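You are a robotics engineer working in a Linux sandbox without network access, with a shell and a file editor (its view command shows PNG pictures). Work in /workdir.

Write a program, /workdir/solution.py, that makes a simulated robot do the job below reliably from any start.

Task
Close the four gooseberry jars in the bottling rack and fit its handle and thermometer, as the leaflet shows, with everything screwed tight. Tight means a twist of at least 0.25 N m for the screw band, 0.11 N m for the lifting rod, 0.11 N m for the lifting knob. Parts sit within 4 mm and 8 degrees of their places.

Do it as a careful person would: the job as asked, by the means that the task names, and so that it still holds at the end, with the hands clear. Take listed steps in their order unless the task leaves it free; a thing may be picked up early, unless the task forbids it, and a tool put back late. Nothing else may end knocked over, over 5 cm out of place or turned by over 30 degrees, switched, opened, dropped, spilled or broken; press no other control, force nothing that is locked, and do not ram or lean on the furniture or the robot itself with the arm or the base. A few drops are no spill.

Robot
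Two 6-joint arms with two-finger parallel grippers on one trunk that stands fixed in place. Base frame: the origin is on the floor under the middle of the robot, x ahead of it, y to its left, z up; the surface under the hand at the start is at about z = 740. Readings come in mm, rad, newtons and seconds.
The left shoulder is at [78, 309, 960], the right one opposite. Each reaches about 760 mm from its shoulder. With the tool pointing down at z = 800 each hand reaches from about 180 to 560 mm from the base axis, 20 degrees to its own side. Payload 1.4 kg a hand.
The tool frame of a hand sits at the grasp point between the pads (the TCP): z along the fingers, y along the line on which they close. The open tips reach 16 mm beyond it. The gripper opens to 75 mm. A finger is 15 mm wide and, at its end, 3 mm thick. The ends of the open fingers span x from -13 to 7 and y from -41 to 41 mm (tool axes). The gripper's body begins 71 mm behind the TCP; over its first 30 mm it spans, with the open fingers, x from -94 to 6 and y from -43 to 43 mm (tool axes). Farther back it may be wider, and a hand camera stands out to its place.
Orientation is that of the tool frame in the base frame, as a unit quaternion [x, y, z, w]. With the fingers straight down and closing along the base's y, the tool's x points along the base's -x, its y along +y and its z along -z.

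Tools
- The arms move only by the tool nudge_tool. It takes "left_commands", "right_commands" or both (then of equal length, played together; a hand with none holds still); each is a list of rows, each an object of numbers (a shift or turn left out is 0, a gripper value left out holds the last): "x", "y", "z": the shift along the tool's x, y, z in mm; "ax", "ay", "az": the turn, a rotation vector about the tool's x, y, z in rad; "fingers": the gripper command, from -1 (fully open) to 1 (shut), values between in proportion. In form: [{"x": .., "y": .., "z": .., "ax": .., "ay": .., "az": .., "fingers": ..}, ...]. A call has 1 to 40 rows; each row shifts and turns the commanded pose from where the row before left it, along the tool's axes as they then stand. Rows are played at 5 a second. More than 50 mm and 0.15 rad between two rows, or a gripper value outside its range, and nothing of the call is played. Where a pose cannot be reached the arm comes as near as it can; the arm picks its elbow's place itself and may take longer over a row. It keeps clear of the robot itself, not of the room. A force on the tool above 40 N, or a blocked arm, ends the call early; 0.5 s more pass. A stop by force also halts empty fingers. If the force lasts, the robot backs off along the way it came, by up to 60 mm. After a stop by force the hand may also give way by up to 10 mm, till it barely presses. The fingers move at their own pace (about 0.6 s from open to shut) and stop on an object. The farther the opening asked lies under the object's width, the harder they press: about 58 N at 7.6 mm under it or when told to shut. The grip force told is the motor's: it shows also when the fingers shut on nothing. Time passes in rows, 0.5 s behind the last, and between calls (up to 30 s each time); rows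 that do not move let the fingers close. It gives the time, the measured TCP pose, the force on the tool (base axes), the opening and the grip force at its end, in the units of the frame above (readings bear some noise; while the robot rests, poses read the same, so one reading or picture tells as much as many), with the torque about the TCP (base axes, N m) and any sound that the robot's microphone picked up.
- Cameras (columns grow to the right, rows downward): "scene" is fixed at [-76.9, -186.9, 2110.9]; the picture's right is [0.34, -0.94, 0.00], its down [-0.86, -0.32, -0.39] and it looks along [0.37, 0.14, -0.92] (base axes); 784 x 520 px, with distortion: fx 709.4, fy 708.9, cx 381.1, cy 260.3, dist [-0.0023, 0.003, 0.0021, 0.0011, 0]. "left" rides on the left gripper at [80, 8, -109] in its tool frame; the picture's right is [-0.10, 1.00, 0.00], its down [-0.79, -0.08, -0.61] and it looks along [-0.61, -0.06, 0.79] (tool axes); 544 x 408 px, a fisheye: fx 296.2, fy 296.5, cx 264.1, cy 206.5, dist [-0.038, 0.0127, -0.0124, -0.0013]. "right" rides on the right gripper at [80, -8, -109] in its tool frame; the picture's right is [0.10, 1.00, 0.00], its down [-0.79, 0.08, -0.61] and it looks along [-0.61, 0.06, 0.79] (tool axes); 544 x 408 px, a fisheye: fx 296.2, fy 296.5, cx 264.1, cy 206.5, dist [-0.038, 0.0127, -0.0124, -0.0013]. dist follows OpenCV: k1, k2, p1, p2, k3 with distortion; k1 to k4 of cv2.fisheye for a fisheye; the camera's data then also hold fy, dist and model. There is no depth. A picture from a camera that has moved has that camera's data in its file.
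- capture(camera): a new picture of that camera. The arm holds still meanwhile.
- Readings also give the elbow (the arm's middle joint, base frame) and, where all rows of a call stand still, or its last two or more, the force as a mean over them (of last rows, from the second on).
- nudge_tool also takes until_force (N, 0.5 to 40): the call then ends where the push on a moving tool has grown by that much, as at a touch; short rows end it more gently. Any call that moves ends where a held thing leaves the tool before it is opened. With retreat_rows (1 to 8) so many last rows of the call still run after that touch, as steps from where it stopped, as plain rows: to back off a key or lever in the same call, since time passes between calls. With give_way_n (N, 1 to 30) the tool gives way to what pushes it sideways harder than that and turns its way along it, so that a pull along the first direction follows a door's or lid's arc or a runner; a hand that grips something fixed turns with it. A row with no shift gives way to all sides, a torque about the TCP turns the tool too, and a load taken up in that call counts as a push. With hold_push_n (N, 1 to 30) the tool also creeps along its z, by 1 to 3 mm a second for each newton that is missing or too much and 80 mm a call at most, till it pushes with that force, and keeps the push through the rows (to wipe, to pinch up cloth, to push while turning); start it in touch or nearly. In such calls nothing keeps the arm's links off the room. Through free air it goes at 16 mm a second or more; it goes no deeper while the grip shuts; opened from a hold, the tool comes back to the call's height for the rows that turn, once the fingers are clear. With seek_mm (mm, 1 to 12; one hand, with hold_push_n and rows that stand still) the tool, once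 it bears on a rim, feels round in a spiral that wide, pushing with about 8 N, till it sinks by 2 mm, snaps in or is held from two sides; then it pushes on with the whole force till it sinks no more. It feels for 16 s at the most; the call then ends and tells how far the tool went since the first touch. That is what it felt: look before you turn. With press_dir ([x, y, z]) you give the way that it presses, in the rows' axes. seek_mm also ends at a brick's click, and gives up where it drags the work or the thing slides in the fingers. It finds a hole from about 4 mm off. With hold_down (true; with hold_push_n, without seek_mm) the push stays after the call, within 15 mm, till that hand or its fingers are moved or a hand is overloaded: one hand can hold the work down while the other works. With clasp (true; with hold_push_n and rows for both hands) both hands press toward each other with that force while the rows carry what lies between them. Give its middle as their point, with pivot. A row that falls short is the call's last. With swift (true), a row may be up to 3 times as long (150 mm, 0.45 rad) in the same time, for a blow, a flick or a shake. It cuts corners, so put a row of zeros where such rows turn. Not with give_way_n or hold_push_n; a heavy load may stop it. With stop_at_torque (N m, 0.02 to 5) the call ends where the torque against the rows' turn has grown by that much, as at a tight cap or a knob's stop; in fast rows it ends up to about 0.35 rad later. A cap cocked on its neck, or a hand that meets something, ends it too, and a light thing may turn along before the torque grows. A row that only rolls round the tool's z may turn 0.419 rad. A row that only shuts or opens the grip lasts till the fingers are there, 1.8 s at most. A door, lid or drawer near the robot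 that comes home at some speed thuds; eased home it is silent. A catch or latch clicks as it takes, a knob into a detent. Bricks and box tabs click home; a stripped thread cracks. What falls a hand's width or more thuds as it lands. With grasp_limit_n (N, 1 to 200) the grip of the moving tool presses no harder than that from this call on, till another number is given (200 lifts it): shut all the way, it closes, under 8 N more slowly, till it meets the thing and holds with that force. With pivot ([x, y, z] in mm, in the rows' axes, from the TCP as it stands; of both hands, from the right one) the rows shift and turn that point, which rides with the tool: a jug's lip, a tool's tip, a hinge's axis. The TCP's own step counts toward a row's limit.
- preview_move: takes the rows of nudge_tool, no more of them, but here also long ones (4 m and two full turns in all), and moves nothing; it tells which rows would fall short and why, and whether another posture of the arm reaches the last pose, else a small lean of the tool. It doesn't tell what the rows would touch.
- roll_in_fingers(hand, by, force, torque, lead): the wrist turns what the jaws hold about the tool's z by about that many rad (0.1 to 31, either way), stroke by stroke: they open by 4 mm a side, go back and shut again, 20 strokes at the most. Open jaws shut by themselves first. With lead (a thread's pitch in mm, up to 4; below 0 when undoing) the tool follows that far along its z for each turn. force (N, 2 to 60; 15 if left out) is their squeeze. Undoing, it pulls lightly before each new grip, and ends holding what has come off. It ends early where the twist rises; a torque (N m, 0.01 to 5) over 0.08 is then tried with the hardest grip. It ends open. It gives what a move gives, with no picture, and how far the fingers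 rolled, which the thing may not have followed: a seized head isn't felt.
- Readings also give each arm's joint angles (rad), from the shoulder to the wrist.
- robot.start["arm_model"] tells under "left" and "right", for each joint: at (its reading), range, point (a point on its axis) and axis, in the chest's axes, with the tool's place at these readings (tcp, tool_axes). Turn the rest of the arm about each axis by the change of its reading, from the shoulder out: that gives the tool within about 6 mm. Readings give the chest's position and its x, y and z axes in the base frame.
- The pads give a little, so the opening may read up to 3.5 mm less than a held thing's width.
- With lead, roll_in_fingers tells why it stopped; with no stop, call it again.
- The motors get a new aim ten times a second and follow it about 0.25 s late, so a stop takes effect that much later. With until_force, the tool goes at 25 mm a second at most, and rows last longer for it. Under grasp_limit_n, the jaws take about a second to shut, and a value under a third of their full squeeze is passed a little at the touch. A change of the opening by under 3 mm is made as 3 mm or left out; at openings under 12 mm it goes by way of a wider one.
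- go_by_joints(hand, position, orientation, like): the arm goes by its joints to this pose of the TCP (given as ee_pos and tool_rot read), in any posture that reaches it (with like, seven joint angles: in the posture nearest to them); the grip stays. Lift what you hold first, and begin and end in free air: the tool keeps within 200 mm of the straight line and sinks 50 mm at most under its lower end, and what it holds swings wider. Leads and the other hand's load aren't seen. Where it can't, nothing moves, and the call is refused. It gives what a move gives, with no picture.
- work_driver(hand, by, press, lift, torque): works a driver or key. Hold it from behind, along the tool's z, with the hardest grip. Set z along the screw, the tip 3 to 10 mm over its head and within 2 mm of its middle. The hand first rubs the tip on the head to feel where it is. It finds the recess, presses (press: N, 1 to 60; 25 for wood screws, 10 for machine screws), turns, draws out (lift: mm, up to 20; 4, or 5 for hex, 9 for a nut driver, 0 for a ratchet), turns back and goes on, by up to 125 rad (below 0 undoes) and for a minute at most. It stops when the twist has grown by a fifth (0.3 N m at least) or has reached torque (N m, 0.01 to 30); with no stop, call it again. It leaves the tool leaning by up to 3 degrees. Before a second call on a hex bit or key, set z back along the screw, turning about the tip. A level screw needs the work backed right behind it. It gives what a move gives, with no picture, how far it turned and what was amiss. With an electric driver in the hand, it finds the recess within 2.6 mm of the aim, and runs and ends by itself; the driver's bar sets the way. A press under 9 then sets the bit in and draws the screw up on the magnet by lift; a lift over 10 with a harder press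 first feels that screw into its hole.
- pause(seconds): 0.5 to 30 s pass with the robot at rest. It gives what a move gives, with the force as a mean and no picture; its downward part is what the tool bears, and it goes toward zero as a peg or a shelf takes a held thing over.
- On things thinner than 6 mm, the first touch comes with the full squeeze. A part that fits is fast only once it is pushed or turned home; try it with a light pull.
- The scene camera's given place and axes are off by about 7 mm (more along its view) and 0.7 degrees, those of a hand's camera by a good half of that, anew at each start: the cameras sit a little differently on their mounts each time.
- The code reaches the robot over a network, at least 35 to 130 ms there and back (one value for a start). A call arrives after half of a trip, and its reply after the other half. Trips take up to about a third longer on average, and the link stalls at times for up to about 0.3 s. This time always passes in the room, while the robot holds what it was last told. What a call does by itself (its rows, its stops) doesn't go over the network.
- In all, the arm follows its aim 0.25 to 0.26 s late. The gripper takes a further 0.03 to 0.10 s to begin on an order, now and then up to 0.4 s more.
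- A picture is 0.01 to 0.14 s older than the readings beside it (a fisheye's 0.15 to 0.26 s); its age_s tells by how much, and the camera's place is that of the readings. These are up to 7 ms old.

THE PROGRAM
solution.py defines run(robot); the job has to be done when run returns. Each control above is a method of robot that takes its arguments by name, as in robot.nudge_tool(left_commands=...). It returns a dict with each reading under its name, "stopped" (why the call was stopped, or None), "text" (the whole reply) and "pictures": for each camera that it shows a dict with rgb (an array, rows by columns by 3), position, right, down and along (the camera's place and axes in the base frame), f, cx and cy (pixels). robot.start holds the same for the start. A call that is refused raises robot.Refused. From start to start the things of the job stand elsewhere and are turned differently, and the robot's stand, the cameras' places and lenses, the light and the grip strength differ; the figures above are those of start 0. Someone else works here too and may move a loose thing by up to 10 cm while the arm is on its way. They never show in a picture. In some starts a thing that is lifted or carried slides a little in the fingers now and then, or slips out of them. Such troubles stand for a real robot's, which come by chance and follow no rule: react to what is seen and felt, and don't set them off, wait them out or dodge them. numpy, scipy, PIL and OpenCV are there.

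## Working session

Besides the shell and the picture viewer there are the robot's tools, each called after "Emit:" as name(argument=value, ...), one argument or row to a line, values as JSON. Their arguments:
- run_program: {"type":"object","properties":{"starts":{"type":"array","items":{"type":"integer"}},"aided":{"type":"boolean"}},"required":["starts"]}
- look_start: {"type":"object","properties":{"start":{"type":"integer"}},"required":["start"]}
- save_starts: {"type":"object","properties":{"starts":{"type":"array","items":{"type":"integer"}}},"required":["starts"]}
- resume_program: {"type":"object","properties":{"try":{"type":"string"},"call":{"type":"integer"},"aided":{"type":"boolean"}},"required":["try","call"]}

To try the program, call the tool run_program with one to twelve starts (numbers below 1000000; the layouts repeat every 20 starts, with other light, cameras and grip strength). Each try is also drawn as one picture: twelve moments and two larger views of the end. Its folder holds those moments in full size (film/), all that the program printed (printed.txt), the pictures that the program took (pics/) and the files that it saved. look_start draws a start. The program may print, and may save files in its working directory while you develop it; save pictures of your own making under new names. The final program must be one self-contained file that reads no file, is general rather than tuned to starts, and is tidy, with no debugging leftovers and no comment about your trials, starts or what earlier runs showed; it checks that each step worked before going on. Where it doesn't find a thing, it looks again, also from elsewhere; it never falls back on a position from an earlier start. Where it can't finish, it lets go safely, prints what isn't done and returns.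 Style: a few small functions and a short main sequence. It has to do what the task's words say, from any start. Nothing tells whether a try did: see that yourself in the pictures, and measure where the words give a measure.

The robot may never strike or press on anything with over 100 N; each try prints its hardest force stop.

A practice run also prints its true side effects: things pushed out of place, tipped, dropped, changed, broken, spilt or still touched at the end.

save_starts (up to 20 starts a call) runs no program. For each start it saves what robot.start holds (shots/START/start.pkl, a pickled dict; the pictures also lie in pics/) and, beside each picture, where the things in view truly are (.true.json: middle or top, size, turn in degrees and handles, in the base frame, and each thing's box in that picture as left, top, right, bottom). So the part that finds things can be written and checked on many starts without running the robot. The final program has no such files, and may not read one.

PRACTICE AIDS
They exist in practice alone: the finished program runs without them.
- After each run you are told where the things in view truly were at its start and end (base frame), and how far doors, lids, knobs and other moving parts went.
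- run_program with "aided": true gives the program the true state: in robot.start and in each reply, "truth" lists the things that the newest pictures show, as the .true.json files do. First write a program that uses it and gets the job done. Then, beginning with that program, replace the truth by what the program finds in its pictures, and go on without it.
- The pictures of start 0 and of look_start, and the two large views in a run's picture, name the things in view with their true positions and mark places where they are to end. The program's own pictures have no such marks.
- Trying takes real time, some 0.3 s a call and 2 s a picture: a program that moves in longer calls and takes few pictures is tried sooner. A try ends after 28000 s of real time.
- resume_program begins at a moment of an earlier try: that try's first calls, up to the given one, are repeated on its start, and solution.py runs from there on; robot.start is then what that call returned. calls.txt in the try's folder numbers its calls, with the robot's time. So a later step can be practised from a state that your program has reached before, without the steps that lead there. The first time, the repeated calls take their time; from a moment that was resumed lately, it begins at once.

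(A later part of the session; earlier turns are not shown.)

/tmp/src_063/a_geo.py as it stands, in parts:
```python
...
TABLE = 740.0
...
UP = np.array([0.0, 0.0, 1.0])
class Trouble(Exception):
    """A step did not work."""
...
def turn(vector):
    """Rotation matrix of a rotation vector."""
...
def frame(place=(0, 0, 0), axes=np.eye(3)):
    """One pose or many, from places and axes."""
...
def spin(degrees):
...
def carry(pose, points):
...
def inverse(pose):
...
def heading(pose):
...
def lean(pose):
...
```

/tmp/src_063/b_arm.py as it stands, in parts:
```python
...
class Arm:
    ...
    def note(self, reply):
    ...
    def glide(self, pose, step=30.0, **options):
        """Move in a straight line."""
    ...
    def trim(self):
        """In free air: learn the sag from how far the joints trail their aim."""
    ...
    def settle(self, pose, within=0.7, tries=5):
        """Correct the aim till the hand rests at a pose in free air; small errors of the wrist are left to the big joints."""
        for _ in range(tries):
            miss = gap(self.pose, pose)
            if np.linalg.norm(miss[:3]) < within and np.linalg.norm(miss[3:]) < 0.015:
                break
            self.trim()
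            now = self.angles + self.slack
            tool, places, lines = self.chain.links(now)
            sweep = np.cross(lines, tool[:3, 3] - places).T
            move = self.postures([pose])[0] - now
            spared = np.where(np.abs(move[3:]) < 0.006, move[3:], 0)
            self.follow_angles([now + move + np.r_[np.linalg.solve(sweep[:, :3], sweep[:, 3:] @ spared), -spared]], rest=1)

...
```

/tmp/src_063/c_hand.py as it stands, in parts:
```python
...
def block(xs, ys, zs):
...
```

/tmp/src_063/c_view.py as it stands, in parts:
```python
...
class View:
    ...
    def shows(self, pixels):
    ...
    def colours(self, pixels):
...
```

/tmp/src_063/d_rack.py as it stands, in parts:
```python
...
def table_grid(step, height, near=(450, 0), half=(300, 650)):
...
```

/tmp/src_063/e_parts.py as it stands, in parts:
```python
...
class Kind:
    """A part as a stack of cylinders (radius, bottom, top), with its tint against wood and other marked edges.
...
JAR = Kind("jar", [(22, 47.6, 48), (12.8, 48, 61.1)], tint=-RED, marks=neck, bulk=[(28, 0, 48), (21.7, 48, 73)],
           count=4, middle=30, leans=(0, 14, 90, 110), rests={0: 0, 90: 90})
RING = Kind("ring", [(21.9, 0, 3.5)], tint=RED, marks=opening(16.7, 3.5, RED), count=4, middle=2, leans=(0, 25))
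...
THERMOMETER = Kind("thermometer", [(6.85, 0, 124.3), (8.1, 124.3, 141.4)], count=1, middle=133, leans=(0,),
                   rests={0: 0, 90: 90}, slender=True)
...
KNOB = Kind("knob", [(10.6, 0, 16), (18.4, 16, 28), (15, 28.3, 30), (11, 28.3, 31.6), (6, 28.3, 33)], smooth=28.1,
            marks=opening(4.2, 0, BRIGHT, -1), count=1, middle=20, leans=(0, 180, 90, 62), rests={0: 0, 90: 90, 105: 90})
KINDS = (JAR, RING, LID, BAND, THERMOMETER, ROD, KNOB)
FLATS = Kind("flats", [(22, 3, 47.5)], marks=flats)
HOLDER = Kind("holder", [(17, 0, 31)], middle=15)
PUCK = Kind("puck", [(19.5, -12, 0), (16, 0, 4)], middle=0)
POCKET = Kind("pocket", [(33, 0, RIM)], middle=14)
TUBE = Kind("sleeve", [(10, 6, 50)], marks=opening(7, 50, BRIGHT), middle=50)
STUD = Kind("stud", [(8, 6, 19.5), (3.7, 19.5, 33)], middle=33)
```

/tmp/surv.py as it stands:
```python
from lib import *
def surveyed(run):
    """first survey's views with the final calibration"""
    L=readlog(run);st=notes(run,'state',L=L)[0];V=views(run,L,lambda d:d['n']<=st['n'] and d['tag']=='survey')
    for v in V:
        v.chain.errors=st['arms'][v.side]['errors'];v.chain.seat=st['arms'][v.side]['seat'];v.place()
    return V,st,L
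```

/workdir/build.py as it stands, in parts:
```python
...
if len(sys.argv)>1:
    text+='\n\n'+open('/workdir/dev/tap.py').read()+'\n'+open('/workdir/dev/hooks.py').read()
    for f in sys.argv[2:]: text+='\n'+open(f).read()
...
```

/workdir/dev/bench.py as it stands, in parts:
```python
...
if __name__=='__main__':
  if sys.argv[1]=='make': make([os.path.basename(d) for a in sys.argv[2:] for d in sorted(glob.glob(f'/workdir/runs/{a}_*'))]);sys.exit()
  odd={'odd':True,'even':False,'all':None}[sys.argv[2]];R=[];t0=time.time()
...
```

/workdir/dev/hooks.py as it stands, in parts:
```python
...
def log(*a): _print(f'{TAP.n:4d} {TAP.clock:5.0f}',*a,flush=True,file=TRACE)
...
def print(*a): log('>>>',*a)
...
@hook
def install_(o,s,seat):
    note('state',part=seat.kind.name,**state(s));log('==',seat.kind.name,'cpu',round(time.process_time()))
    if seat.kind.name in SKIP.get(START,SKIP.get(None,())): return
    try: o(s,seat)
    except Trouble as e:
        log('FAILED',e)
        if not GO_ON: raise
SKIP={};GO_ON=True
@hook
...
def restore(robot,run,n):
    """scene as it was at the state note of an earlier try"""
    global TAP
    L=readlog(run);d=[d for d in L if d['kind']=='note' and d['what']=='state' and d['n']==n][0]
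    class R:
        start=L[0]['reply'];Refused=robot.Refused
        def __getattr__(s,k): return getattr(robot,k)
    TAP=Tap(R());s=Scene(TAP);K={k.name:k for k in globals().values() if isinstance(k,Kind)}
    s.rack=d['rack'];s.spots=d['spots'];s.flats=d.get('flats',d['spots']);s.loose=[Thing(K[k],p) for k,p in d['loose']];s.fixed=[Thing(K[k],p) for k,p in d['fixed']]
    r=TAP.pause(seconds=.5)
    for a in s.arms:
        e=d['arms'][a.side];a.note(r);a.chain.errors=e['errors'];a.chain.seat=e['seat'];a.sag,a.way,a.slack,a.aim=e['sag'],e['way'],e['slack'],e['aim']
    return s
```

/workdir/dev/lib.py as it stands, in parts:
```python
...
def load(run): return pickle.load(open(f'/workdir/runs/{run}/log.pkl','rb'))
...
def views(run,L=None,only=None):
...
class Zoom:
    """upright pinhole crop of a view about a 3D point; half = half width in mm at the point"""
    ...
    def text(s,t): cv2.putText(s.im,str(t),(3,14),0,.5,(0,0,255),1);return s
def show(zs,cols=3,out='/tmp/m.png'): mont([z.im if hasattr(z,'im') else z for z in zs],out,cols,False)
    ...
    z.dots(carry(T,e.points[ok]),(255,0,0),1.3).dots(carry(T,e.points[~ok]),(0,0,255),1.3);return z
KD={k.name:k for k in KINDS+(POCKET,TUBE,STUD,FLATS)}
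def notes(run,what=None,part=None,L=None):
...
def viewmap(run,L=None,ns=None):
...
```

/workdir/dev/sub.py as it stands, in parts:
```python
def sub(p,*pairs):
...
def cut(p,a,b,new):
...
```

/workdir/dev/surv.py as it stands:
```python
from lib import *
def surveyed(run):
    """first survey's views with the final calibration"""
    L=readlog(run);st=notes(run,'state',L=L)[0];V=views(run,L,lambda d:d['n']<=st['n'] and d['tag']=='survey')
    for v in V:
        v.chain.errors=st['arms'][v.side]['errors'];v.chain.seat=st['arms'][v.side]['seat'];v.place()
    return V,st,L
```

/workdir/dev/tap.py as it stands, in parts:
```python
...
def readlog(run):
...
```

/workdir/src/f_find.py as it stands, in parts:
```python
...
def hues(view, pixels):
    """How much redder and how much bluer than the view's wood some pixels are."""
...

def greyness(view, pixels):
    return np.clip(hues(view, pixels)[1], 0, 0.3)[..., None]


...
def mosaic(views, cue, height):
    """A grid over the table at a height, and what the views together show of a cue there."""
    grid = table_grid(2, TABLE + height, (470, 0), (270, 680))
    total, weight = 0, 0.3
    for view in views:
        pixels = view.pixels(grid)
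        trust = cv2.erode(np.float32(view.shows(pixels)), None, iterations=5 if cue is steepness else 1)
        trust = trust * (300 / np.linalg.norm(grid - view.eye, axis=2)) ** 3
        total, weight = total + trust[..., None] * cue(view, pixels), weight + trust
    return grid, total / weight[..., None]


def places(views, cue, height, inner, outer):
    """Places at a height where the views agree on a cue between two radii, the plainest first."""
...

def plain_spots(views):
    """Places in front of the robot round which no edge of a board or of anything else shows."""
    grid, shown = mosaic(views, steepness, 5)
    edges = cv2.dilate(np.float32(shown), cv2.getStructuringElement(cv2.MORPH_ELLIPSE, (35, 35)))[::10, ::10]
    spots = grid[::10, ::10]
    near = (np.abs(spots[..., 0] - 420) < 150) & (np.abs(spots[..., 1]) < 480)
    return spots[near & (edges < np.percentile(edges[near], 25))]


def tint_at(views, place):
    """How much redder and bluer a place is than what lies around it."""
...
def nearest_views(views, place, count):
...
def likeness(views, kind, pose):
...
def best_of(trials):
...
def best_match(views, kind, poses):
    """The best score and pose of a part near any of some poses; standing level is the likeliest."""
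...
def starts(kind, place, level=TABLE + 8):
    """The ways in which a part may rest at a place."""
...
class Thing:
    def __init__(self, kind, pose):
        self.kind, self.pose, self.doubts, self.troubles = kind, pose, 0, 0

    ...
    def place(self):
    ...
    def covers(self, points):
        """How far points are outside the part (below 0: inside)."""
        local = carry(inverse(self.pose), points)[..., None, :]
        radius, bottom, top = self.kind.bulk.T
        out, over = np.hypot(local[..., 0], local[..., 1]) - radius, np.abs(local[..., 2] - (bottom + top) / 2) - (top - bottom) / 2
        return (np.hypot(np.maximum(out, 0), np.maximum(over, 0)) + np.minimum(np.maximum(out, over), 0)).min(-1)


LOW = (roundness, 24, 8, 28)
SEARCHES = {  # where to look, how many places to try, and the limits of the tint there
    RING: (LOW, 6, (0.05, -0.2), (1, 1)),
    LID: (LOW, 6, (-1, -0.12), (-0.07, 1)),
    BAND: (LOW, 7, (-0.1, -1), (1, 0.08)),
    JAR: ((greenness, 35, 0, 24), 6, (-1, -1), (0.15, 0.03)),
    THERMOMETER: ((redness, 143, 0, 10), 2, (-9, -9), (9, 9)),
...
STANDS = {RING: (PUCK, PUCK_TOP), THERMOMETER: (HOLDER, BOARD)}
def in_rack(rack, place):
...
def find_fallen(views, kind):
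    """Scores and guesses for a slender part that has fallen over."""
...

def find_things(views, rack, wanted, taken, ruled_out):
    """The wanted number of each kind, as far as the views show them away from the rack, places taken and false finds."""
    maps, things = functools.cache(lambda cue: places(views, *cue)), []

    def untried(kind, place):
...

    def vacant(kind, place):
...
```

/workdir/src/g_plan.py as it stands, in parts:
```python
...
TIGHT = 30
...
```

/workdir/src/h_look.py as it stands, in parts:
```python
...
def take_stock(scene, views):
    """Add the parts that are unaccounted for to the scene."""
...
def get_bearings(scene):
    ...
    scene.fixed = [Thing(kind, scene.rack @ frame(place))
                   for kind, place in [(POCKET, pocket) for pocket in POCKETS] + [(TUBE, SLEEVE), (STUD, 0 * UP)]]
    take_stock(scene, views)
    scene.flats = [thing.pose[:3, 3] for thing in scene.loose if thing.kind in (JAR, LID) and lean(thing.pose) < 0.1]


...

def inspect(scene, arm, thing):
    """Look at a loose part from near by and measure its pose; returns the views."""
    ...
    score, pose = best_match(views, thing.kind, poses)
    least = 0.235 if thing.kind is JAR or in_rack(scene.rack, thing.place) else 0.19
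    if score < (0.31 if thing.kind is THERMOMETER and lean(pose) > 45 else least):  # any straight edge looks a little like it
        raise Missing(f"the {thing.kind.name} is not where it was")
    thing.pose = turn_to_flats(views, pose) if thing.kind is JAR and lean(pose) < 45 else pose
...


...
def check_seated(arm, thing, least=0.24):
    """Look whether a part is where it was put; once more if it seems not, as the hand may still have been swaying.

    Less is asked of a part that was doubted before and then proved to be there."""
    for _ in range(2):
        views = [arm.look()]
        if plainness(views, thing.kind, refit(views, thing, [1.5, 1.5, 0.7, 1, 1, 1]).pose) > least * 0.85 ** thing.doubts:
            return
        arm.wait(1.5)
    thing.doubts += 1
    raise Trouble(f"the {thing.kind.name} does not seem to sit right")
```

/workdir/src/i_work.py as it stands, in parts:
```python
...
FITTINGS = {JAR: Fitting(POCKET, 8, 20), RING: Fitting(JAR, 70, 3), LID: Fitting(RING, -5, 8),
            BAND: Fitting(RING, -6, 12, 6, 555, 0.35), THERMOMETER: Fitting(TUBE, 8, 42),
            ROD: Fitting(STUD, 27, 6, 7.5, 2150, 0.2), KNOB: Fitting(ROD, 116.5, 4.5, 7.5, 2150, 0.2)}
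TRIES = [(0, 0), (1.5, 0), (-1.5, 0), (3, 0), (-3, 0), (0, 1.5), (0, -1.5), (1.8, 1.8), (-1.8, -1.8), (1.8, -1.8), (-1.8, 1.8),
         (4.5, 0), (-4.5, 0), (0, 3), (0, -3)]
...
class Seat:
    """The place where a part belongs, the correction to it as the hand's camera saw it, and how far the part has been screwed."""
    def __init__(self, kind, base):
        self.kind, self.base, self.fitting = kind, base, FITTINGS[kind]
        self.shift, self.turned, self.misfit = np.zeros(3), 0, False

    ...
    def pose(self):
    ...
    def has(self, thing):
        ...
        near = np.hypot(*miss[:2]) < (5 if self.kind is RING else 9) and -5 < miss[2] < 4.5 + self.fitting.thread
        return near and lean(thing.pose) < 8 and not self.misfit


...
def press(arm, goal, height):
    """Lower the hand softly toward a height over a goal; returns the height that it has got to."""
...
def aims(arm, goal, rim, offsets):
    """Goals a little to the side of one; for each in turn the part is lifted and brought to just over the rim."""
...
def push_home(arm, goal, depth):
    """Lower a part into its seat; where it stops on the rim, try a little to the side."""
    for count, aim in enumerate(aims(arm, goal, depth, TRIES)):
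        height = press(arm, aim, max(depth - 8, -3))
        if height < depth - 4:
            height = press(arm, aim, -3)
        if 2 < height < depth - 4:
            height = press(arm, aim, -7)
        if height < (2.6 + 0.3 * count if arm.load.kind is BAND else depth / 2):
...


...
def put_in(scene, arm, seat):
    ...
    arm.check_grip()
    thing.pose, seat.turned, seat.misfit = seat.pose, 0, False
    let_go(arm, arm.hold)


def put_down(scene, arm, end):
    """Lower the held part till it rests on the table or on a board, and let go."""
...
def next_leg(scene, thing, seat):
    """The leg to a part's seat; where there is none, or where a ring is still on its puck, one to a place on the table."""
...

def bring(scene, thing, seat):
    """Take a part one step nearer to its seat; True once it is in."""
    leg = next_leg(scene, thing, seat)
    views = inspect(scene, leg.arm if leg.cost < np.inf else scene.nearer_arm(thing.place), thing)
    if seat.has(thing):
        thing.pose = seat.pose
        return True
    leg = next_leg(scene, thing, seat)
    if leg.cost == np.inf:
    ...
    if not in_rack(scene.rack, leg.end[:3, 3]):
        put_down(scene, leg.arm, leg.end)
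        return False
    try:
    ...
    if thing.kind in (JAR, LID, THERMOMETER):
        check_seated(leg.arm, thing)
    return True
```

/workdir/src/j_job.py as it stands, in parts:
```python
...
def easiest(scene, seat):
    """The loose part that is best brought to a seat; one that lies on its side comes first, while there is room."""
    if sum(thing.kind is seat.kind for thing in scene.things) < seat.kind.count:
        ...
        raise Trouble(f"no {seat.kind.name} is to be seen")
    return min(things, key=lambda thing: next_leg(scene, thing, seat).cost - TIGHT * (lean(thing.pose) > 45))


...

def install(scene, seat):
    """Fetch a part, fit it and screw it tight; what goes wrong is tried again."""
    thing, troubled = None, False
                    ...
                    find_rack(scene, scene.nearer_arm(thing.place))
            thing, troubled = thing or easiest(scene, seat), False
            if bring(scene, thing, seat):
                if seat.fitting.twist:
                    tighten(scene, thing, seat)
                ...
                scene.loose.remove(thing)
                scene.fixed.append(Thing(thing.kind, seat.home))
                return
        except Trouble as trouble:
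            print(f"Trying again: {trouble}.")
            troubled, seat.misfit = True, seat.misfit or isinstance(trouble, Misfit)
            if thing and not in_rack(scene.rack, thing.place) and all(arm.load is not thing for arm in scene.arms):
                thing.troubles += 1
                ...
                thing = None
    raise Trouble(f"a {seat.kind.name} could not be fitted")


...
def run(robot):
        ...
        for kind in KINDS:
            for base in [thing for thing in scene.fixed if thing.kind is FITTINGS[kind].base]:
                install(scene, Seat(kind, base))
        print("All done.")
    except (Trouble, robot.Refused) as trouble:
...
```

View /tmp/m.png

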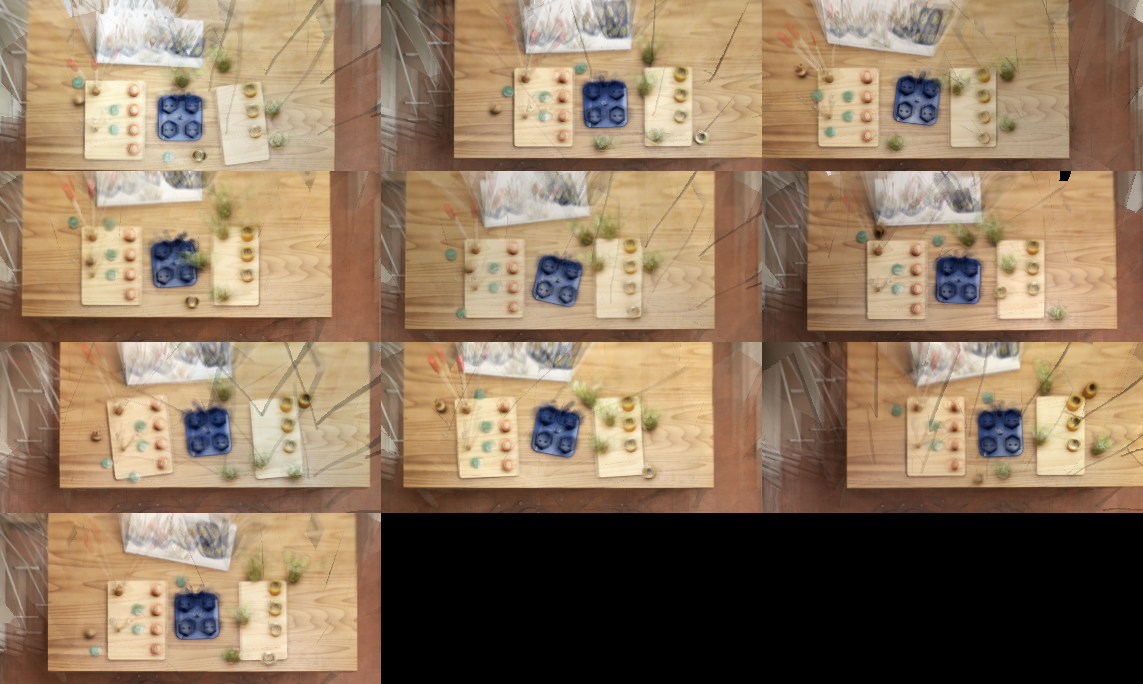

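```bash
cd /workdir && cat src/c_view.py | sed -n 1,75p; grep -n 'def table_grid' -A6 src/*.py; cat > /tmp/a.py <<'EOF'
from surv import *
def find_leaflet(views):
    grid=table_grid(2,TABLE,(490,0),(300,680));total,weight=0,.3
    for view in views:
        pixels=view.pixels(grid);trust=cv2.erode(np.float32(view.shows(pixels)),None)*(300/np.linalg.norm(grid-view.eye,axis=2))**3
        total,weight=total+trust*greyness(view,pixels)[...,0],weight+trust
    white=total/weight
    around,trials=table_grid(2,0,(0,0),(110,230)),[]
    for yaw in range(-24,25,2):
        x,y,_=np.moveaxis(around@spin(yaw),-1,0)
        kernel=np.sign(x)*(np.abs(x)<16)*(np.abs(y)<210)
        score=cv2.filter2D(white,-1,kernel/np.abs(kernel).sum()*2)
        trials.append((score.max(),frame(grid.reshape(-1,3)[score.argmax()],spin(yaw))))
    return best_of(trials)
ims=[]
for run in ['064_start%d'%s for s in (64,66,69,78)]:
    V,st,L=surveyed(run);s,P=find_leaflet(V);out=[]
    for tilt in range(14,42,2):
        g=table_grid(2,0,(140,0),(170,250));pts=carry(P@frame(axes=turn([0,np.radians(tilt-90),0])),g.reshape(-1,3)).reshape(g.shape)
        C=np.array([v.colours(v.pixels(pts)).mean(-1) for v in V]);W=np.array([v.shows(v.pixels(pts)) for v in V])
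        C=np.array([cv2.Laplacian(cv2.GaussianBlur(c,(0,0),2),-1) for c in C]);m=(C*W).sum(0)/(W.sum(0)+2);out.append((m[25:90,40:-40].std(),tilt,pts))
    b=max(out,key=lambda o:o[0]);print(run,round(s,2),P[:2,3],heading(P),b[1])
    W=np.array([v.shows(v.pixels(b[2])) for v in V])[...,None];im=(np.array([v.colours(v.pixels(b[2])) for v in V])*W).sum(0)/(W.sum(0)+1e-3)
    ims.append(np.ascontiguousarray(np.uint8(im)[::-1,::-1,::-1]))
show(ims,4)
EOF
dev/py /tmp/a.py
```

```text
# ---------------------------------------------------------------- pictures

BRIGHT = np.array([1, 1, 1.0]) / 3
WARM = np.array([1, 0, -1.0]) / 2


def camera_pose(picture):
    return frame(picture["position"], squared(np.transpose([picture[k] for k in ("right", "down", "along")])))


class View:
    """A hand camera's picture with its lens, its pose and the pixels that the hand leaves free."""

    def __init__(self, picture, chain, angles):
        self.chain, self.angles, self.dist = chain, angles, picture["dist"]
        self.focal = np.array([picture["f"], picture["fy"]])
        self.centre = np.array([picture["cx"], picture["cy"]])
        self.rgb = cv2.GaussianBlur(np.float32(picture["rgb"]), (0, 0), 0.6)
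        rows, columns = np.indices(self.rgb.shape[:2])
        self.free = np.uint8(np.hypot(columns - self.centre[0], rows - self.centre[1]) < 0.98 * self.focal[0])
        self.place()

    def place(self):
        """Take the pose from the arm's errors as they are known now."""
        self.tool = self.chain.true_tool(self.angles)
        self.pose = self.tool @ self.chain.true_mount()

    @property
    def eye(self):
        return self.pose[:3, 3]

    def grain(self):
        return grain(self.rgb, 1) * self.free[..., None]

    def green(self):
        return cv2.GaussianBlur(np.float32(greenness(self, np.indices(self.free.shape)[::-1].transpose(1, 2, 0))), (0, 0), 1.5) * self.free

    def bend(self, angle):
        """The fisheye's factor on an angle."""
        return np.polyval([*self.dist[::-1], 1], angle * angle)

    def pixels(self, points):
        local = (np.asarray(points, float) - self.eye) @ self.pose[:3, :3]
        off = np.hypot(local[..., 0], local[..., 1]) + 1e-9
        angle = np.minimum(np.arctan2(off, local[..., 2]), 1.3)
        return local[..., :2] * (angle * self.bend(angle) / off)[..., None] * self.focal + self.centre

    def rays(self, pixels):
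        flat = (np.asarray(pixels, float) - self.centre) / self.focal
        angle = seen = np.linalg.norm(flat, axis=-1, keepdims=True)
        for _ in range(8):
            angle = np.minimum(seen / self.bend(angle), 1.3)
        return np.concatenate([unit(flat) * np.sin(angle), np.cos(angle)], -1) @ self.pose[:3, :3].T

    def ground(self, pixels, height):
        rays = self.rays(pixels)
        return self.eye + rays * (height - self.eye[2]) / rays[..., 2:]

    def shows(self, pixels):
        return sample(self.free, pixels, cv2.INTER_NEAREST) > 0

    def colours(self, pixels):
        return sample(self.rgb, pixels)


def sample(image, pixels, method=cv2.INTER_LINEAR):
    pixels = np.float32(pixels)
    flat = pixels.reshape(-1, 2)
    grid = np.resize(flat, (len(flat) // 1024 + 1, 1024, 2))
    values = cv2.remap(image, grid, None, method).reshape(-1, *image.shape[2:])
    return values[:len(flat)].reshape(pixels.shape[:-1] + image.shape[2:])
src/d_rack.py:55:def table_grid(step, height, near=(450, 0), half=(300, 650)):
src/d_rack.py-56-    x, y = np.meshgrid(*(np.arange(c - h, c + h + 1e-6, step) for c, h in zip(near[:2], half)), indexing="ij")
src/d_rack.py-57-    return np.stack([x, y, np.full(x.shape, float(height))], -1)
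src/d_rack.py-58-
src/d_rack.py-59-
src/d_rack.py-60-def disc_mean(image, radius):
src/d_rack.py-61-    kernel = np.float32(np.hypot(*np.ogrid[-int(radius):int(radius) + 1, -int(radius):int(radius) + 1]) <= radius)
064_start64 0.1 [620. 168.] -2.0 26
064_start66 0.1 [682. 292.] -8.0 28
064_start69 0.1 [678. 138.] 6.000000000000001 28
064_start78 0.1 [686.  52.] -10.0 28
```

View /tmp/m.png

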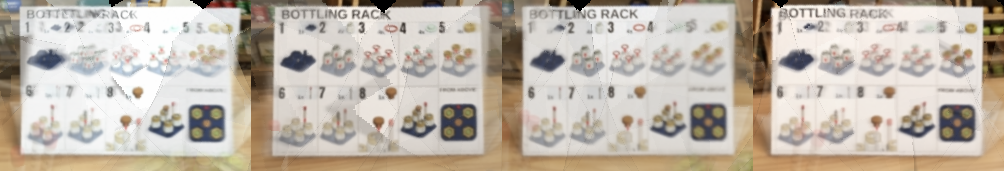

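```bash
cd /workdir && cat > /tmp/a.py <<'EOF'
from surv import *
run='064_start66';L=readlog(run)
N=[d for d in notes(run,'inspect',L=L) if d['part']=='knob'];Z=[]
VM=viewmap(run,L,{n for d in N for n in d['views']}|set(range(1104,1137)))
for d in (N[0],N[5]):
    for n in d['views']: Z.append(Zoom(VM[n],carry(d['pose'],15*UP),90,280).text(n))
S=[v for n,v in VM.items() if v.tag=='survey'];P=np.array([594,612,756.])
for v in nearest_views(S,P,4): Z.append(Zoom(v,P,60,280).text(v.n))
show(Z,4)
print([(round(float(s),2),p[:2].astype(int).tolist()) for s,p in places(S,*LOW)[:26]])
n=nearest_views(S,P,8);print(len(n),tint_at(n,P),best_match(n[:5],KNOB,starts(KNOB,P))[0])
V,st,L=surveyed(run)
print([(round(float(s),2),p[:2].astype(int).tolist()) for s,p in places(V,*LOW) if p[1]>560])
n=nearest_views(V,P,8);print(len(n),tint_at(n,P),best_match(n[:5],KNOB,starts(KNOB,P))[0])
EOF
dev/py /tmp/a.py
```

```text
[(0.32, [380, 426]), (0.28, [454, 424]), (0.28, [304, 424]), (0.24, [544, 588]), (0.18, [530, 426]), (0.17, [392, 258]), (0.17, [358, 636]), (0.16, [584, 606]), (0.15, [420, 336]), (0.13, [720, 462]), (0.13, [232, -204]), (0.13, [438, 636]), (0.13, [276, 594]), (0.12, [562, 258]), (0.12, [322, 634]), (0.12, [228, -98]), (0.12, [400, 636]), (0.12, [230, -330]), (0.12, [290, 636]), (0.12, [428, 282]), (0.11, [228, 102]), (0.11, [576, 330]), (0.11, [230, 148]), (0.11, [476, 208]), (0.11, [228, -136]), (0.11, [514, 282])]
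5 [ 0.05 -0.06] 0.23434385835015598
[(0.18, [574, 592]), (0.11, [440, 562])]
5 [ 0.03 -0.01] 0.2670808489305651
```

View /tmp/m.png

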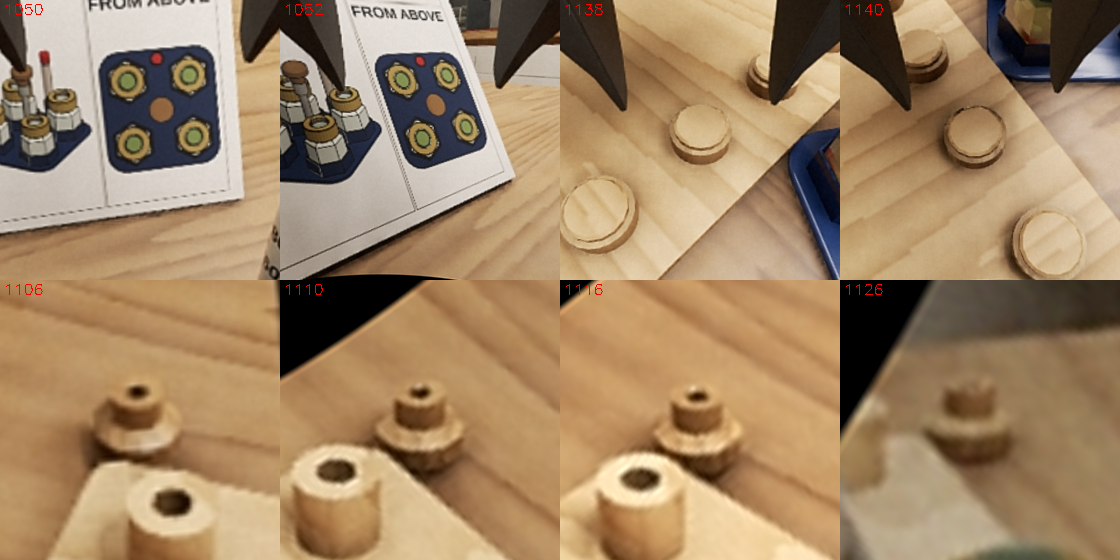

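```bash
cd /workdir && cat > /tmp/a.py <<'EOF'
from sub import *
sub('src/f_find.py',
'''def greyness(view, pixels):''','''def red_lines(view, pixels):
    red = np.float32(hues(view, pixels)[0])
    return np.clip(red - np.maximum(cv2.blur(red, (15, 15)), 0) - 0.1, 0, 0.25)[..., None] * 4


def greyness(view, pixels):''',
'(470, 0), (270, 680))','(500, 0), (300, 680))',
'''def plain_spots(views):''','''def find_leaflet(views):
    """The leaflet, by the edge at which its white sheet stands on the table."""
    grid, white = mosaic(views, greyness, 0)
    around, trials = table_grid(2, 0, (0, 0), (110, 230)), []
    for yaw in range(-24, 25, 2):
        behind, along, _ = np.moveaxis(around @ spin(yaw), -1, 0)
        kernel = np.sign(behind) * (np.abs(behind) < 16) * (np.abs(along) < 210)
        score = cv2.filter2D(white[..., 0], -1, kernel / np.abs(kernel).sum()) * (grid[..., 0] > 500)
        trials.append((score.max(), frame(grid.reshape(-1, 3)[score.argmax()], spin(yaw))))
    return Leaflet(LEAFLET, best_of(trials)[1])


def plain_spots(views):''',
'''LOW = (roundness, 24, 8, 28)''','''class Leaflet(Thing):
    """A sheet that leans back from the table, with its stand behind it."""

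    def covers(self, points):
        behind, along, up = np.moveaxis(carry(inverse(self.pose), points), -1, 0)
        return np.max([0.47 * up - 0.88 * behind, np.abs(along) - 210, up - 265], 0)

    def crowds(self, kind, place):
        return self.covers(place) < 8


LOW = (roundness, 24, 8, 28)''',
'''        return (np.hypot(np.maximum(out, 0), np.maximum(over, 0)) + np.minimum(np.maximum(out, over), 0)).min(-1)
''','''        return (np.hypot(np.maximum(out, 0), np.maximum(over, 0)) + np.minimum(np.maximum(out, over), 0)).min(-1)

    def crowds(self, kind, place):
        """Whether it leaves no room for a part of a kind to stand at a place."""
        own = self.kind is STANDS.get(kind, [None])[0]
        return not own and np.hypot(*(place - self.place)[:2]) < self.kind.radius + min(kind.radius - 4, 12)
''')
sub('src/e_parts.py','''STUD = Kind(''','''LEAFLET = Kind("leaflet", [(260, 0, 265)], middle=0)
STUD = Kind(''')
EOF
dev/py /tmp/a.py; cat > dev/surv.py <<'EOF'
from lib import *
def surveyed(run):
    """first survey's views with the final calibration"""
    L=readlog(run);st=notes(run,'state',L=L)[0];V=views(run,L,lambda d:d['n']<=st['n'] and d['tag']=='survey')
    for v in V:
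        v.chain.errors=st['arms'][v.side]['errors'];v.chain.seat=st['arms'][v.side]['seat'];v.place()
    return V,st,L
def surveys(run,most=4):
    """(views, state before, truth by name) of the first and the later surveys"""
    V,st,L=surveyed(run);out=[(V,st)];S=notes(run,'state',L=L)
    ns=[d['n'] for d in L if d['kind']=='view' and d['tag']=='survey' and d['n']>st['n']][:16*most];VM=viewmap(run,L,set(ns))
    for i in range(0,len(ns)-15,16): out.append(([VM[n] for n in ns[i:i+16]],[s for s in S if s['n']<=ns[i]][-1]))
    return out
def truths(V,name):
    T=[]
    for v in V:
        for t in v.truth or []:
            if name in t['name'] and all(np.linalg.norm(np.subtract(t['centre'],u['centre']))>6 for u in T): T.append(t)
    return T
def runs(*pre): return [os.path.basename(d) for a in pre for d in sorted(glob.glob(f'/workdir/runs/{a}_*'))]
def pmap(f,items):
    import multiprocessing as mp
    with mp.Pool(os.cpu_count()) as p: return p.map(f,items,1)
EOF
nproc; cat > /tmp/a.py <<'EOF'
from surv import *
def f(run):
    out=[]
    for i,(V,st) in enumerate(surveys(run,2)):
        lf=find_leaflet(V);T=[np.array(t['centre']) for t in truths(V,'ring')];T=[t for t in T if not in_rack(st['rack'],t)]
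        P=[(s,p) for s,p in places(V,red_lines,18,8,26) if not lf.crowds(RING,p) and not in_rack(st['rack'],p)]
        hit=[[s for s,p in P if np.hypot(*(p-t)[:2])<22][:1] or [0] for t in T];false=[s for s,p in P if all(np.hypot(*(p-t)[:2])>=22 for t in T)][:2]
        out.append((run[:3]+run[9:],i,lf.pose[:2,3].astype(int).tolist(),round(heading(lf.pose)),min([h[0] for h in hit],default=9),false))
    return out
R=sum(pmap(f,runs('054','059','060','064')),[])
print(len(R),'min true pct',np.percentile([r[4] for r in R],[0,5,10,50]),'false pct',np.percentile([(r[5]+[0])[0] for r in R],[50,90,100]))
for r in R:
    if r[4]<1.3*(r[5]+[0])[0] or r[4]==0: print(r[:4],np.round(r[4],3),np.round(r[5],3))
D={}
for r in R: D.setdefault(int(r[0][3:])%20,[]).append(r[2]+[r[3]])
print({k:(v[0],np.ptp(v,axis=0).tolist()) for k,v in sorted(D.items())})
EOF
time dev/py /tmp/a.py
```

```text
2Traceback (most recent call last):
  File "/tmp/a.py", line 10, in <module>
    R=sum(pmap(f,runs('054','059','060','064')),[])
          ^^^^
NameError: name 'pmap' is not defined. Did you mean: 'map'?

real	0m0.719s
user	0m0.572s
sys	0m0.073s
```

```bash
cd /workdir && rm /tmp/surv.py; time dev/py /tmp/a.py
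```

```text
80 min true pct [0.   0.08 0.1  0.15] false pct [0.08 0.1  0.15]
('05920', 1, [648, 66], -12) 0.167 [0.15 0.11]
('05920', 2, [648, 66], -12) 0.169 [0.15 0.11]
('05922', 1, [730, -90], -6) 0.083 [0.07 0.06]
('05934', 1, [734, -40], -10) 0.023 [0.08 0.06]
('05934', 2, [734, -40], -10) 0.023 [0.08 0.04]
('06466', 2, [726, 280], 0) 0 [0.09 0.08]
{0: ([648, 68, -14], [2, 6, 2]), 1: ([650, 38, 0], [2, 2, 0]), 2: ([728, -88, -8], [2, 4, 2]), 3: ([654, -52, 2], [0, 2, 0]), 4: ([620, 168, -2], [0, 0, 0]), 5: ([674, -30, 2], [0, 2, 0]), 6: ([680, 286, -6], [46, 14, 8]), 7: ([748, 162, 4], [2, 4, 0]), 8: ([644, 34, -8], [0, 4, 0]), 9: ([678, 134, 6], [0, 4, 0]), 10: ([670, 88, 2], [2, 6, 0]), 11: ([720, 46, 4], [4, 4, 0]), 12: ([614, 28, -2], [0, 0, 0]), 13: ([694, 90, -6], [2, 6, 2]), 14: ([730, -42, -10], [4, 6, 0]), 15: ([738, 214, -4], [2, 6, 0]), 16: ([740, -66, 10], [0, 2, 0]), 17: ([618, 106, -6], [2, 6, 0]), 18: ([686, 52, -10], [0, 2, 0]), 19: ([664, 184, 4], [0, 0, 0])}
real	0m46.568s
user	1m25.379s
sys	0m2.962s
```

```bash
cd /workdir && cat > /tmp/a.py <<'EOF'
from sub import *
sub('src/f_find.py','''    RING: (LOW, 6, (0.05, -0.2), (1, 1)),''','''    RING: ((red_lines, 18, 8, 26), 7, (0.03, -0.2), (1, 1)),''',
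'self.kind, self.pose, self.doubts, self.troubles = kind, pose, 0, 0','self.kind, self.pose, self.doubts, self.troubles, self.misfit = kind, pose, 0, 0, False')
cut('src/f_find.py','def find_things(',None,'''def find_in_rack(views, kind, rack, taken):
    """Scores and guesses for a part that has fallen on a jar or between the jars."""
    for place in carry(rack, block([-47, 0, 47], [-47, 0, 47], [0])):
        tops = [other.top - 6 for other in taken if np.hypot(*(other.place - place)[:2]) < 9 and other.kind is not STUD]
        for level in [max(tops)] if tops else [TABLE + 15, TABLE + 43]:
            near = nearest_views(views, [*place[:2], level] + 10 * UP, 5)
            score, pose = best_match(near, kind, starts(kind, [*place[:2], level] + 0 * UP, level))
            thing = Thing(kind, pose)
            if score > 0.2 and all(np.linalg.norm(thing.place - other.place) > 25 for other in taken if other.kind is kind):
                yield score, thing


def find_things(views, rack, wanted, taken, ruled_out):
    """The wanted number of each kind, as far as the views show them away from places taken and from false finds.

    Parts of a kind that has gone missing are also looked for where they may have fallen."""
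    maps, things = functools.cache(lambda cue: places(views, *cue)), []

    def untried(kind, place):
        return all(np.linalg.norm((place - other.place) * [1, 1, 0.25]) > 12 for other in ruled_out if other.kind is kind) and not any(
            other.crowds(kind, place) for other in taken if other.kind is LEAFLET)

    def vacant(kind, place):
        return untried(kind, place) and not in_rack(rack, place) and not any(other.crowds(kind, place) for other in things + taken)

    def lacking(kind):
        return sum(thing.kind is kind for thing in things) < wanted[kind]

    def accept(thing, test):
        if lacking(thing.kind) and test(thing.kind, thing.place):
            things.append(thing)

    for kind, (cue, tries, low, high) in SEARCHES.items():
        trials = []
        for strength, place in maps(cue) if wanted[kind] else []:
            near = nearest_views(views, place, 8) if vacant(kind, place) else []
            if near and np.all((low < tint_at(near, place)) & (tint_at(near, place) < high)):
                score, pose = best_match(near[:5], kind, starts(kind, place))
                trials.append((score + strength / 2, Thing(kind, pose), vacant))
                if score > 0.36:
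                    accept(*trials[-1][1:])
            if len(trials) == tries or not lacking(kind):
                break
        if lacking(kind) and any(other.kind is kind for other in ruled_out):
            fallen = find_fallen(views, kind) if kind.slender else find_in_rack(views, kind, rack, things + taken)
            trials += [(*trial, untried) for trial in fallen]
        for score, thing, test in sorted(trials, key=lambda trial: -trial[0]):
            if score > 0.1:
                accept(thing, test)
        taken = taken + [Thing(HOLDER, thing.pose) for thing in things if thing.kind is kind is THERMOMETER]
    return things
''')
sub('src/h_look.py',
'''(STUD, 0 * UP)]]
    take_stock(scene, views)''','''(STUD, 0 * UP)]]
    scene.fixed.append(find_leaflet(views))
    take_stock(scene, views)''',
'''    least = 0.235 if thing.kind is JAR or in_rack(scene.rack, thing.place) else 0.19
    if score < (0.31 if thing.kind is THERMOMETER and lean(pose) > 45 else least):  # any straight edge looks a little like it
''','''    if score < least_score(scene, views, Thing(thing.kind, pose)):
''',
'''def inspect(scene, arm, thing):''','''def least_score(scene, views, thing):
    """How plainly a part has to show: any straight edge is a little like a lying thermometer, and an empty stand like the knob."""
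    if thing.kind is THERMOMETER and lean(thing.pose) > 45:
        return 0.31
    stands = STANDS.values() if thing.kind is KNOB else []
    rivals = [best_match(views, stand, [frame([*thing.place[:2], level])])[0] for stand, level in stands]
    return max([0.235 if thing.kind is JAR or in_rack(scene.rack, thing.place) else 0.19] + rivals)


def inspect(scene, arm, thing):''')
sub('src/b_arm.py','''            self.trim()
            self.glide(pose, step=7, rest=1)
            if self.pose[2, 3] > pose[2, 3] + 7:
                self.glide(''','''            for _ in range(2):
                self.trim()
                self.glide(pose, step=7, rest=1)
                if self.pose[2, 3] < pose[2, 3] + 7:
                    break
            else:
                self.glide(''')
sub('src/i_work.py',
'''self.shift, self.turned, self.misfit = np.zeros(3), 0, False''','''self.shift, self.turned = np.zeros(3), 0''',
'lean(thing.pose) < 8 and not self.misfit','lean(thing.pose) < 8 and not thing.misfit',
'thing.pose, seat.turned, seat.misfit = seat.pose, 0, False','thing.pose, thing.misfit, seat.turned = seat.pose, False, 0',
'''    for count, aim in enumerate(aims(arm, goal, depth, TRIES)):
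        height = press(arm, aim, max(depth - 8, -3))
        if height < depth - 4:
            height = press(arm, aim, -3)
        if 2 < height < depth - 4:
''','''    entered = max(depth - 4, 0.75 * depth)
    for count, aim in enumerate(aims(arm, goal, depth, TRIES)):
        height = press(arm, aim, max(depth - 8, -3))
        if height < entered:
            height = press(arm, aim, -3)
        if 2 < height < entered:
''',
'''def bring(scene, thing, seat):
    """Take a part one step nearer to its seat; True once it is in."""
    leg = next_leg(scene, thing, seat)
''','''def bring(scene, thing, seats):
    """Take a part one step nearer to the first of some seats; once it is in any of them, returns that one."""
    seat = seats[0]
    leg = next_leg(scene, thing, seat)
''',
'''    if seat.has(thing):
        thing.pose = seat.pose
        return True
''','''    for other in seats:
        if other.has(thing):
            thing.pose = other.pose
            return other
''',
'''        put_down(scene, leg.arm, leg.end)
        return False''','''        put_down(scene, leg.arm, leg.end)
        return None''',
'''        check_seated(leg.arm, thing)
    return True''','''        check_seated(leg.arm, thing)
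    return seat''')
sub('src/j_job.py',
'''one that lies on its side comes first, while there is room."""''','''one that lies in the rack or on its side comes first, while there is room."""''',
'''    return min(things, key=lambda thing: next_leg(scene, thing, seat).cost - TIGHT * (lean(thing.pose) > 45))''',
'''    fallen = [thing for thing in things if in_rack(scene.rack, thing.place)]
    return min(fallen or things, key=lambda thing: next_leg(scene, thing, seat).cost - TIGHT * (lean(thing.pose) > 45))''',
'''def install(scene, seat):
    """Fetch a part, fit it and screw it tight; what goes wrong is tried again."""''','''def install(scene, seats):
    """Fetch a part, fit it in one of the open seats and screw it tight; what goes wrong is tried again."""''',
'''thing or easiest(scene, seat), False
            if bring(scene, thing, seat):
''','''thing or easiest(scene, seats[0]), False
            seat = bring(scene, thing, seats)
            if seat:
''',
'''                scene.fixed.append(Thing(thing.kind, seat.home))
''','''                scene.fixed.append(Thing(thing.kind, seat.home))
                seats.remove(seat)
''',
'''            troubled, seat.misfit = True, seat.misfit or isinstance(trouble, Misfit)
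''','''            troubled = True
            if isinstance(trouble, Misfit):
                thing.misfit = True
''',
'raise Trouble(f"a {seat.kind.name} could not be fitted")','raise Trouble(f"a {seats[0].kind.name} could not be fitted")',
'''            for base in [thing for thing in scene.fixed if thing.kind is FITTINGS[kind].base]:
                install(scene, Seat(kind, base))
''','''            seats = [Seat(kind, base) for base in scene.fixed if base.kind is FITTINGS[kind].base]
            while seats:
                install(scene, seats)
''')
sub('dev/hooks.py','''def install_(o,s,seat):
    note(''','''def install_(o,s,seats):
    seat=seats[0];note(''','''SKIP.get(None,())): return
    try: o(s,seat)
    except Trouble as e:
        log('FAILED',e)
''','''SKIP.get(None,())): return seats.pop(0)
    try: o(s,seats)
    except Trouble as e:
        log('FAILED',e);seats.pop(0)
''','SKIP={};GO_ON=True','SKIP={};GO_ON=False',"s.fixed=[Thing(K[k],p) for k,p in d['fixed']]","s.fixed=[(Leaflet if k=='leaflet' else Thing)(K[k],p) for k,p in d['fixed']]")
sub('dev/lib.py','KINDS+(POCKET,TUBE,STUD,FLATS)','KINDS+(POCKET,TUBE,STUD,FLATS,PUCK,HOLDER,LEAFLET)')
EOF
dev/py /tmp/a.py; cat > /tmp/a.py <<'EOF'
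from surv import *
# later surveys: is the missing part found?
def f(run):
    out=[];L=readlog(run);SV=surveys(run,2);lf=find_leaflet(SV[0][0])
    for i,(V,st) in enumerate(SV):
        if not i: continue
        kind=KD[st['part']];T=truths(V,kind.name);fixed=[Thing(KD[k],p) for k,p in st['fixed']]+[lf]
        loose=[t for t in [Thing(KD[k],p) for k,p in st['loose']] if likeness(nearest_views(V,t.place,4),t.kind,t.pose)>(.1 if t.kind is kind else .03)]
        if T: loose=[t for t in loose if t.kind is not kind or any(np.linalg.norm(t.place-u['centre'])<16 for u in T)]
        n=kind.count-sum(t.kind is kind for t in fixed+loose)
        if n<=0: continue
        t0=time.time();F=find_things(V,st['rack'],{k:n*(k is kind) for k in KINDS},fixed+loose,[Thing(kind,frame())])
        miss=[(u['centre'],u['tilt']) for u in T if all(np.linalg.norm(t.place-u['centre'])>22 for t in fixed+loose+F if t.kind is kind)]
        out.append(f"{run[:3]}{run[9:]} {i} {kind.name} {[(t.place.astype(int).tolist(),round(lean(t.pose))) for t in F]} {time.time()-t0:.0f}s "+(f'MISSED {miss}' if miss else 'ok' if T else '?'))
    return out
print('\n'.join(sum(pmap(f,runs('054','059','060','064')),[])))
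EOF
time dev/py /tmp/a.py
```

```text
Still running in the background as job /tmp/bash_jobs.1000/287878876f95 (pid 15990).
```

```bash
J=/tmp/bash_jobs.1000/287878876f95; cat $J/rc 2>/dev/null; cat $J/stdout $J/stderr; ps aux | grep a.py | grep -v grep | head
```

```text
0
05453 1 jar [([536, -160, 771], 84)] 108s ok
05453 2 jar [([489, -176, 774], 116)] 7s ok
05920 1 jar [([285, -125, 769], 0)] 6s ok
05920 2 jar [([285, -124, 769], 0)] 6s ok
05922 1 jar [([642, -245, 764], 89)] 122s ok
05922 2 ring [([436, -166, 766], 47)] 15s ok
05927 1 knob [([462, 361, 766], 83)] 3s ?
05930 1 knob [([322, 404, 758], 64)] 62s ?
05931 1 jar [([401, -164, 765], 92)] 115s ok
05934 1 band [([617, -484, 765], 0), ([483, -125, 820], 9)] 17s ok
05934 2 band [([484, -125, 819], 10), ([489, -220, 817], 9)] 17s MISSED [([356.0, -305.0, 766.0], 90)]
05953 1 ring [([449, 17, 760], 33)] 16s ok
05953 2 ring [([448, 17, 761], 33)] 16s ok
06020 1 jar [([459, -467, 763], 94)] 97s ok
06022 1 lid [([563, 317, 751], 0)] 14s ok
06022 2 rod [([442, -251, 745], 90)] 7s ?
06023 1 band [([348, -432, 764], 0), ([570, -433, 764], 0)] 2s ok
06028 1 rod [([332, -61, 740], 89)] 7s ?
06028 2 rod [([340, -157, 741], 89)] 7s ?
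06032 1 lid [([372, 164, 764], 19)] 1s ok
06034 1 rod [([479, -254, 741], 95)] 7s ?
06034 2 rod [([499, -251, 732], 96)] 7s ?
06037 1 jar [([266, -462, 770], 0)] 110s ok
06037 2 ring [([291, 163, 762], 29)] 1s ok
06039 1 jar [([351, 7, 773], 12)] 8s ok
06053 1 jar [([446, -200, 779], 0)] 7s ok
06053 2 lid [([406, 197, 761], 0)] 18s ok
06465 1 ring [([493, 31, 763], 30)] 18s ok
06465 2 knob [([496, 305, 749], 179)] 3s ?
06466 1 jar [([299, -253, 769], 0)] 118s ok
06466 2 knob [([382, 424, 751], 3)] 3s ?
06467 1 jar [([778, -153, 768], 0)] 5s ok
06467 2 jar [([779, -155, 768], 0)] 5s ok
06469 1 ring [([593, 234, 757], 29)] 16s ok
06469 2 ring [([592, 234, 758], 29)] 16s ok
06471 1 ring [([566, -115, 819], 2)] 13s ok
06471 2 ring [([429, 28, 741], 0), ([567, -114, 818], 2)] 14s ?
06475 1 jar [([624, -28, 763], 88)] 91s ok
06475 2 jar [([598, -50, 770], 101)] 88s ok
06478 1 ring [([277, 125, 748], 15)] 1s ok

real	11m52.317s
user	20m28.897s
sys	0m4.818s
```

```bash
cd /workdir && grep -n -E '== band|>>>|STOCK|FAIL|!|inspect band' runs/059_start34/trace.txt | awk '/== band/{f=1} f' | cut -c1-190 | head -24; python - <<'EOF'
import glob,json,collections
C=collections.Counter()
for s in range(20):
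    seen=[]
    for f in glob.glob(f'/workdir/shots/{s}/pics/*.true.json'):
        t=json.load(open(f));t=t if isinstance(t,list) else t.get('things',t)
        for x in t:
            k=(x['name'],tuple(x['centre']))
            if k not in seen:
                seen.append(k)
                if x.get('tilt',0)>3: C[x['name'].split()[-1],round(x['tilt']/10)*10]+=1
print(sorted(C.items()))
EOF
```

```text
227: 581   947 == band cpu 168
228: 586   960 inspect band r [ 373.5 -543.6  749.1] lean 14.2 yaw 26 moved [-1.7  0.5  0.8] score 0.69 elbow 1.68 1.67 truth[376.0, -544.0, 757.0]737.0 y-152.0 t15
245: 648  1062 == band cpu 172
246: 652  1070 inspect band r [ 541.2 -485.7  749.7] lean 0.0 yaw -0 moved [ 3.4 -2.2 -0.2] score 0.38 elbow 0.91 1.32 
263: 716  1174 >>> Trying again: the band does not seem to sit right.
264: 720  1182 >>> Trying again: the rack is not to be seen.
266: 728  1197 inspect band r [ 578.8 -123.3  806. ] lean 0.7 yaw 0 moved [-3.8 -1.  -0.2] score 0.51 elbow 1.10 1.17 
270: 730  1201 >>> Trying again: the band does not seem to sit right.
272: 738  1213 inspect band r [ 579.5 -122.8  805.1] lean 0.4 yaw -0 moved [-5.5 -1.9 -7.1] score 0.49 elbow 1.13 1.09 
284: 762  1239 >>> Trying again: the band does not seem to sit right.
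286: 770  1255 inspect band r [ 579.  -124.5  805.8] lean 0.9 yaw 3 moved [-4.9 -4.3 -6.3] score 0.51 elbow 1.11 1.18 
306: 828  1321 >>> Trying again: the band does not go in.
310: 840  1344 inspect band r [ 403.2 -298.3  801.9] lean 2.7 yaw -29 moved [ 3.9  0.2 20.7] score 0.29 elbow 1.95 1.76 
320: 859  1372 >>> Trying again: the rack is not to be seen.
324: 871  1392 inspect FAIL band [ 367.2 -299.5  769.4] [0.1, array([ 364.6, -299.4,  750. ]), 0] 
325: 871  1392 >>> Trying again: the band is not where it was.
326: 905  1431 STOCK ban(734,-190,15)
327: 909  1444 inspect band r [ 617.2 -484.9  748.9] lean 0.0 yaw 0 moved [-2.6  0.9 -0.3] score 0.59 elbow 0.99 1.11 
339: 931  1471 >>> Trying again: the band does not seem to sit right.
341: 939  1486 inspect FAIL band [ 582.5 -123.4  827.2] [0.13, array([ 562.6, -114. ,  829.7]), 37] 
342: 939  1486 >>> Trying again: the band is not where it was.
343: 973  1527 STOCK ban(317,-361,19)
344: 977  1541 inspect FAIL band [ 317.  -361.2  750.3] [0.04, array([ 306.4, -356.4,  746.6]), 16] 
345: 977  1541 >>> Trying again: the band is not where it was.
[(('band', 10), 2), (('band', 20), 1), (('jar', 10), 6), (('jar', 20), 5), (('jar', 80), 1), (('jar', 90), 1), (('lid', 0), 6), (('lid', 20), 1), (('lid', 30), 1), (('lid', 40), 1)]
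```

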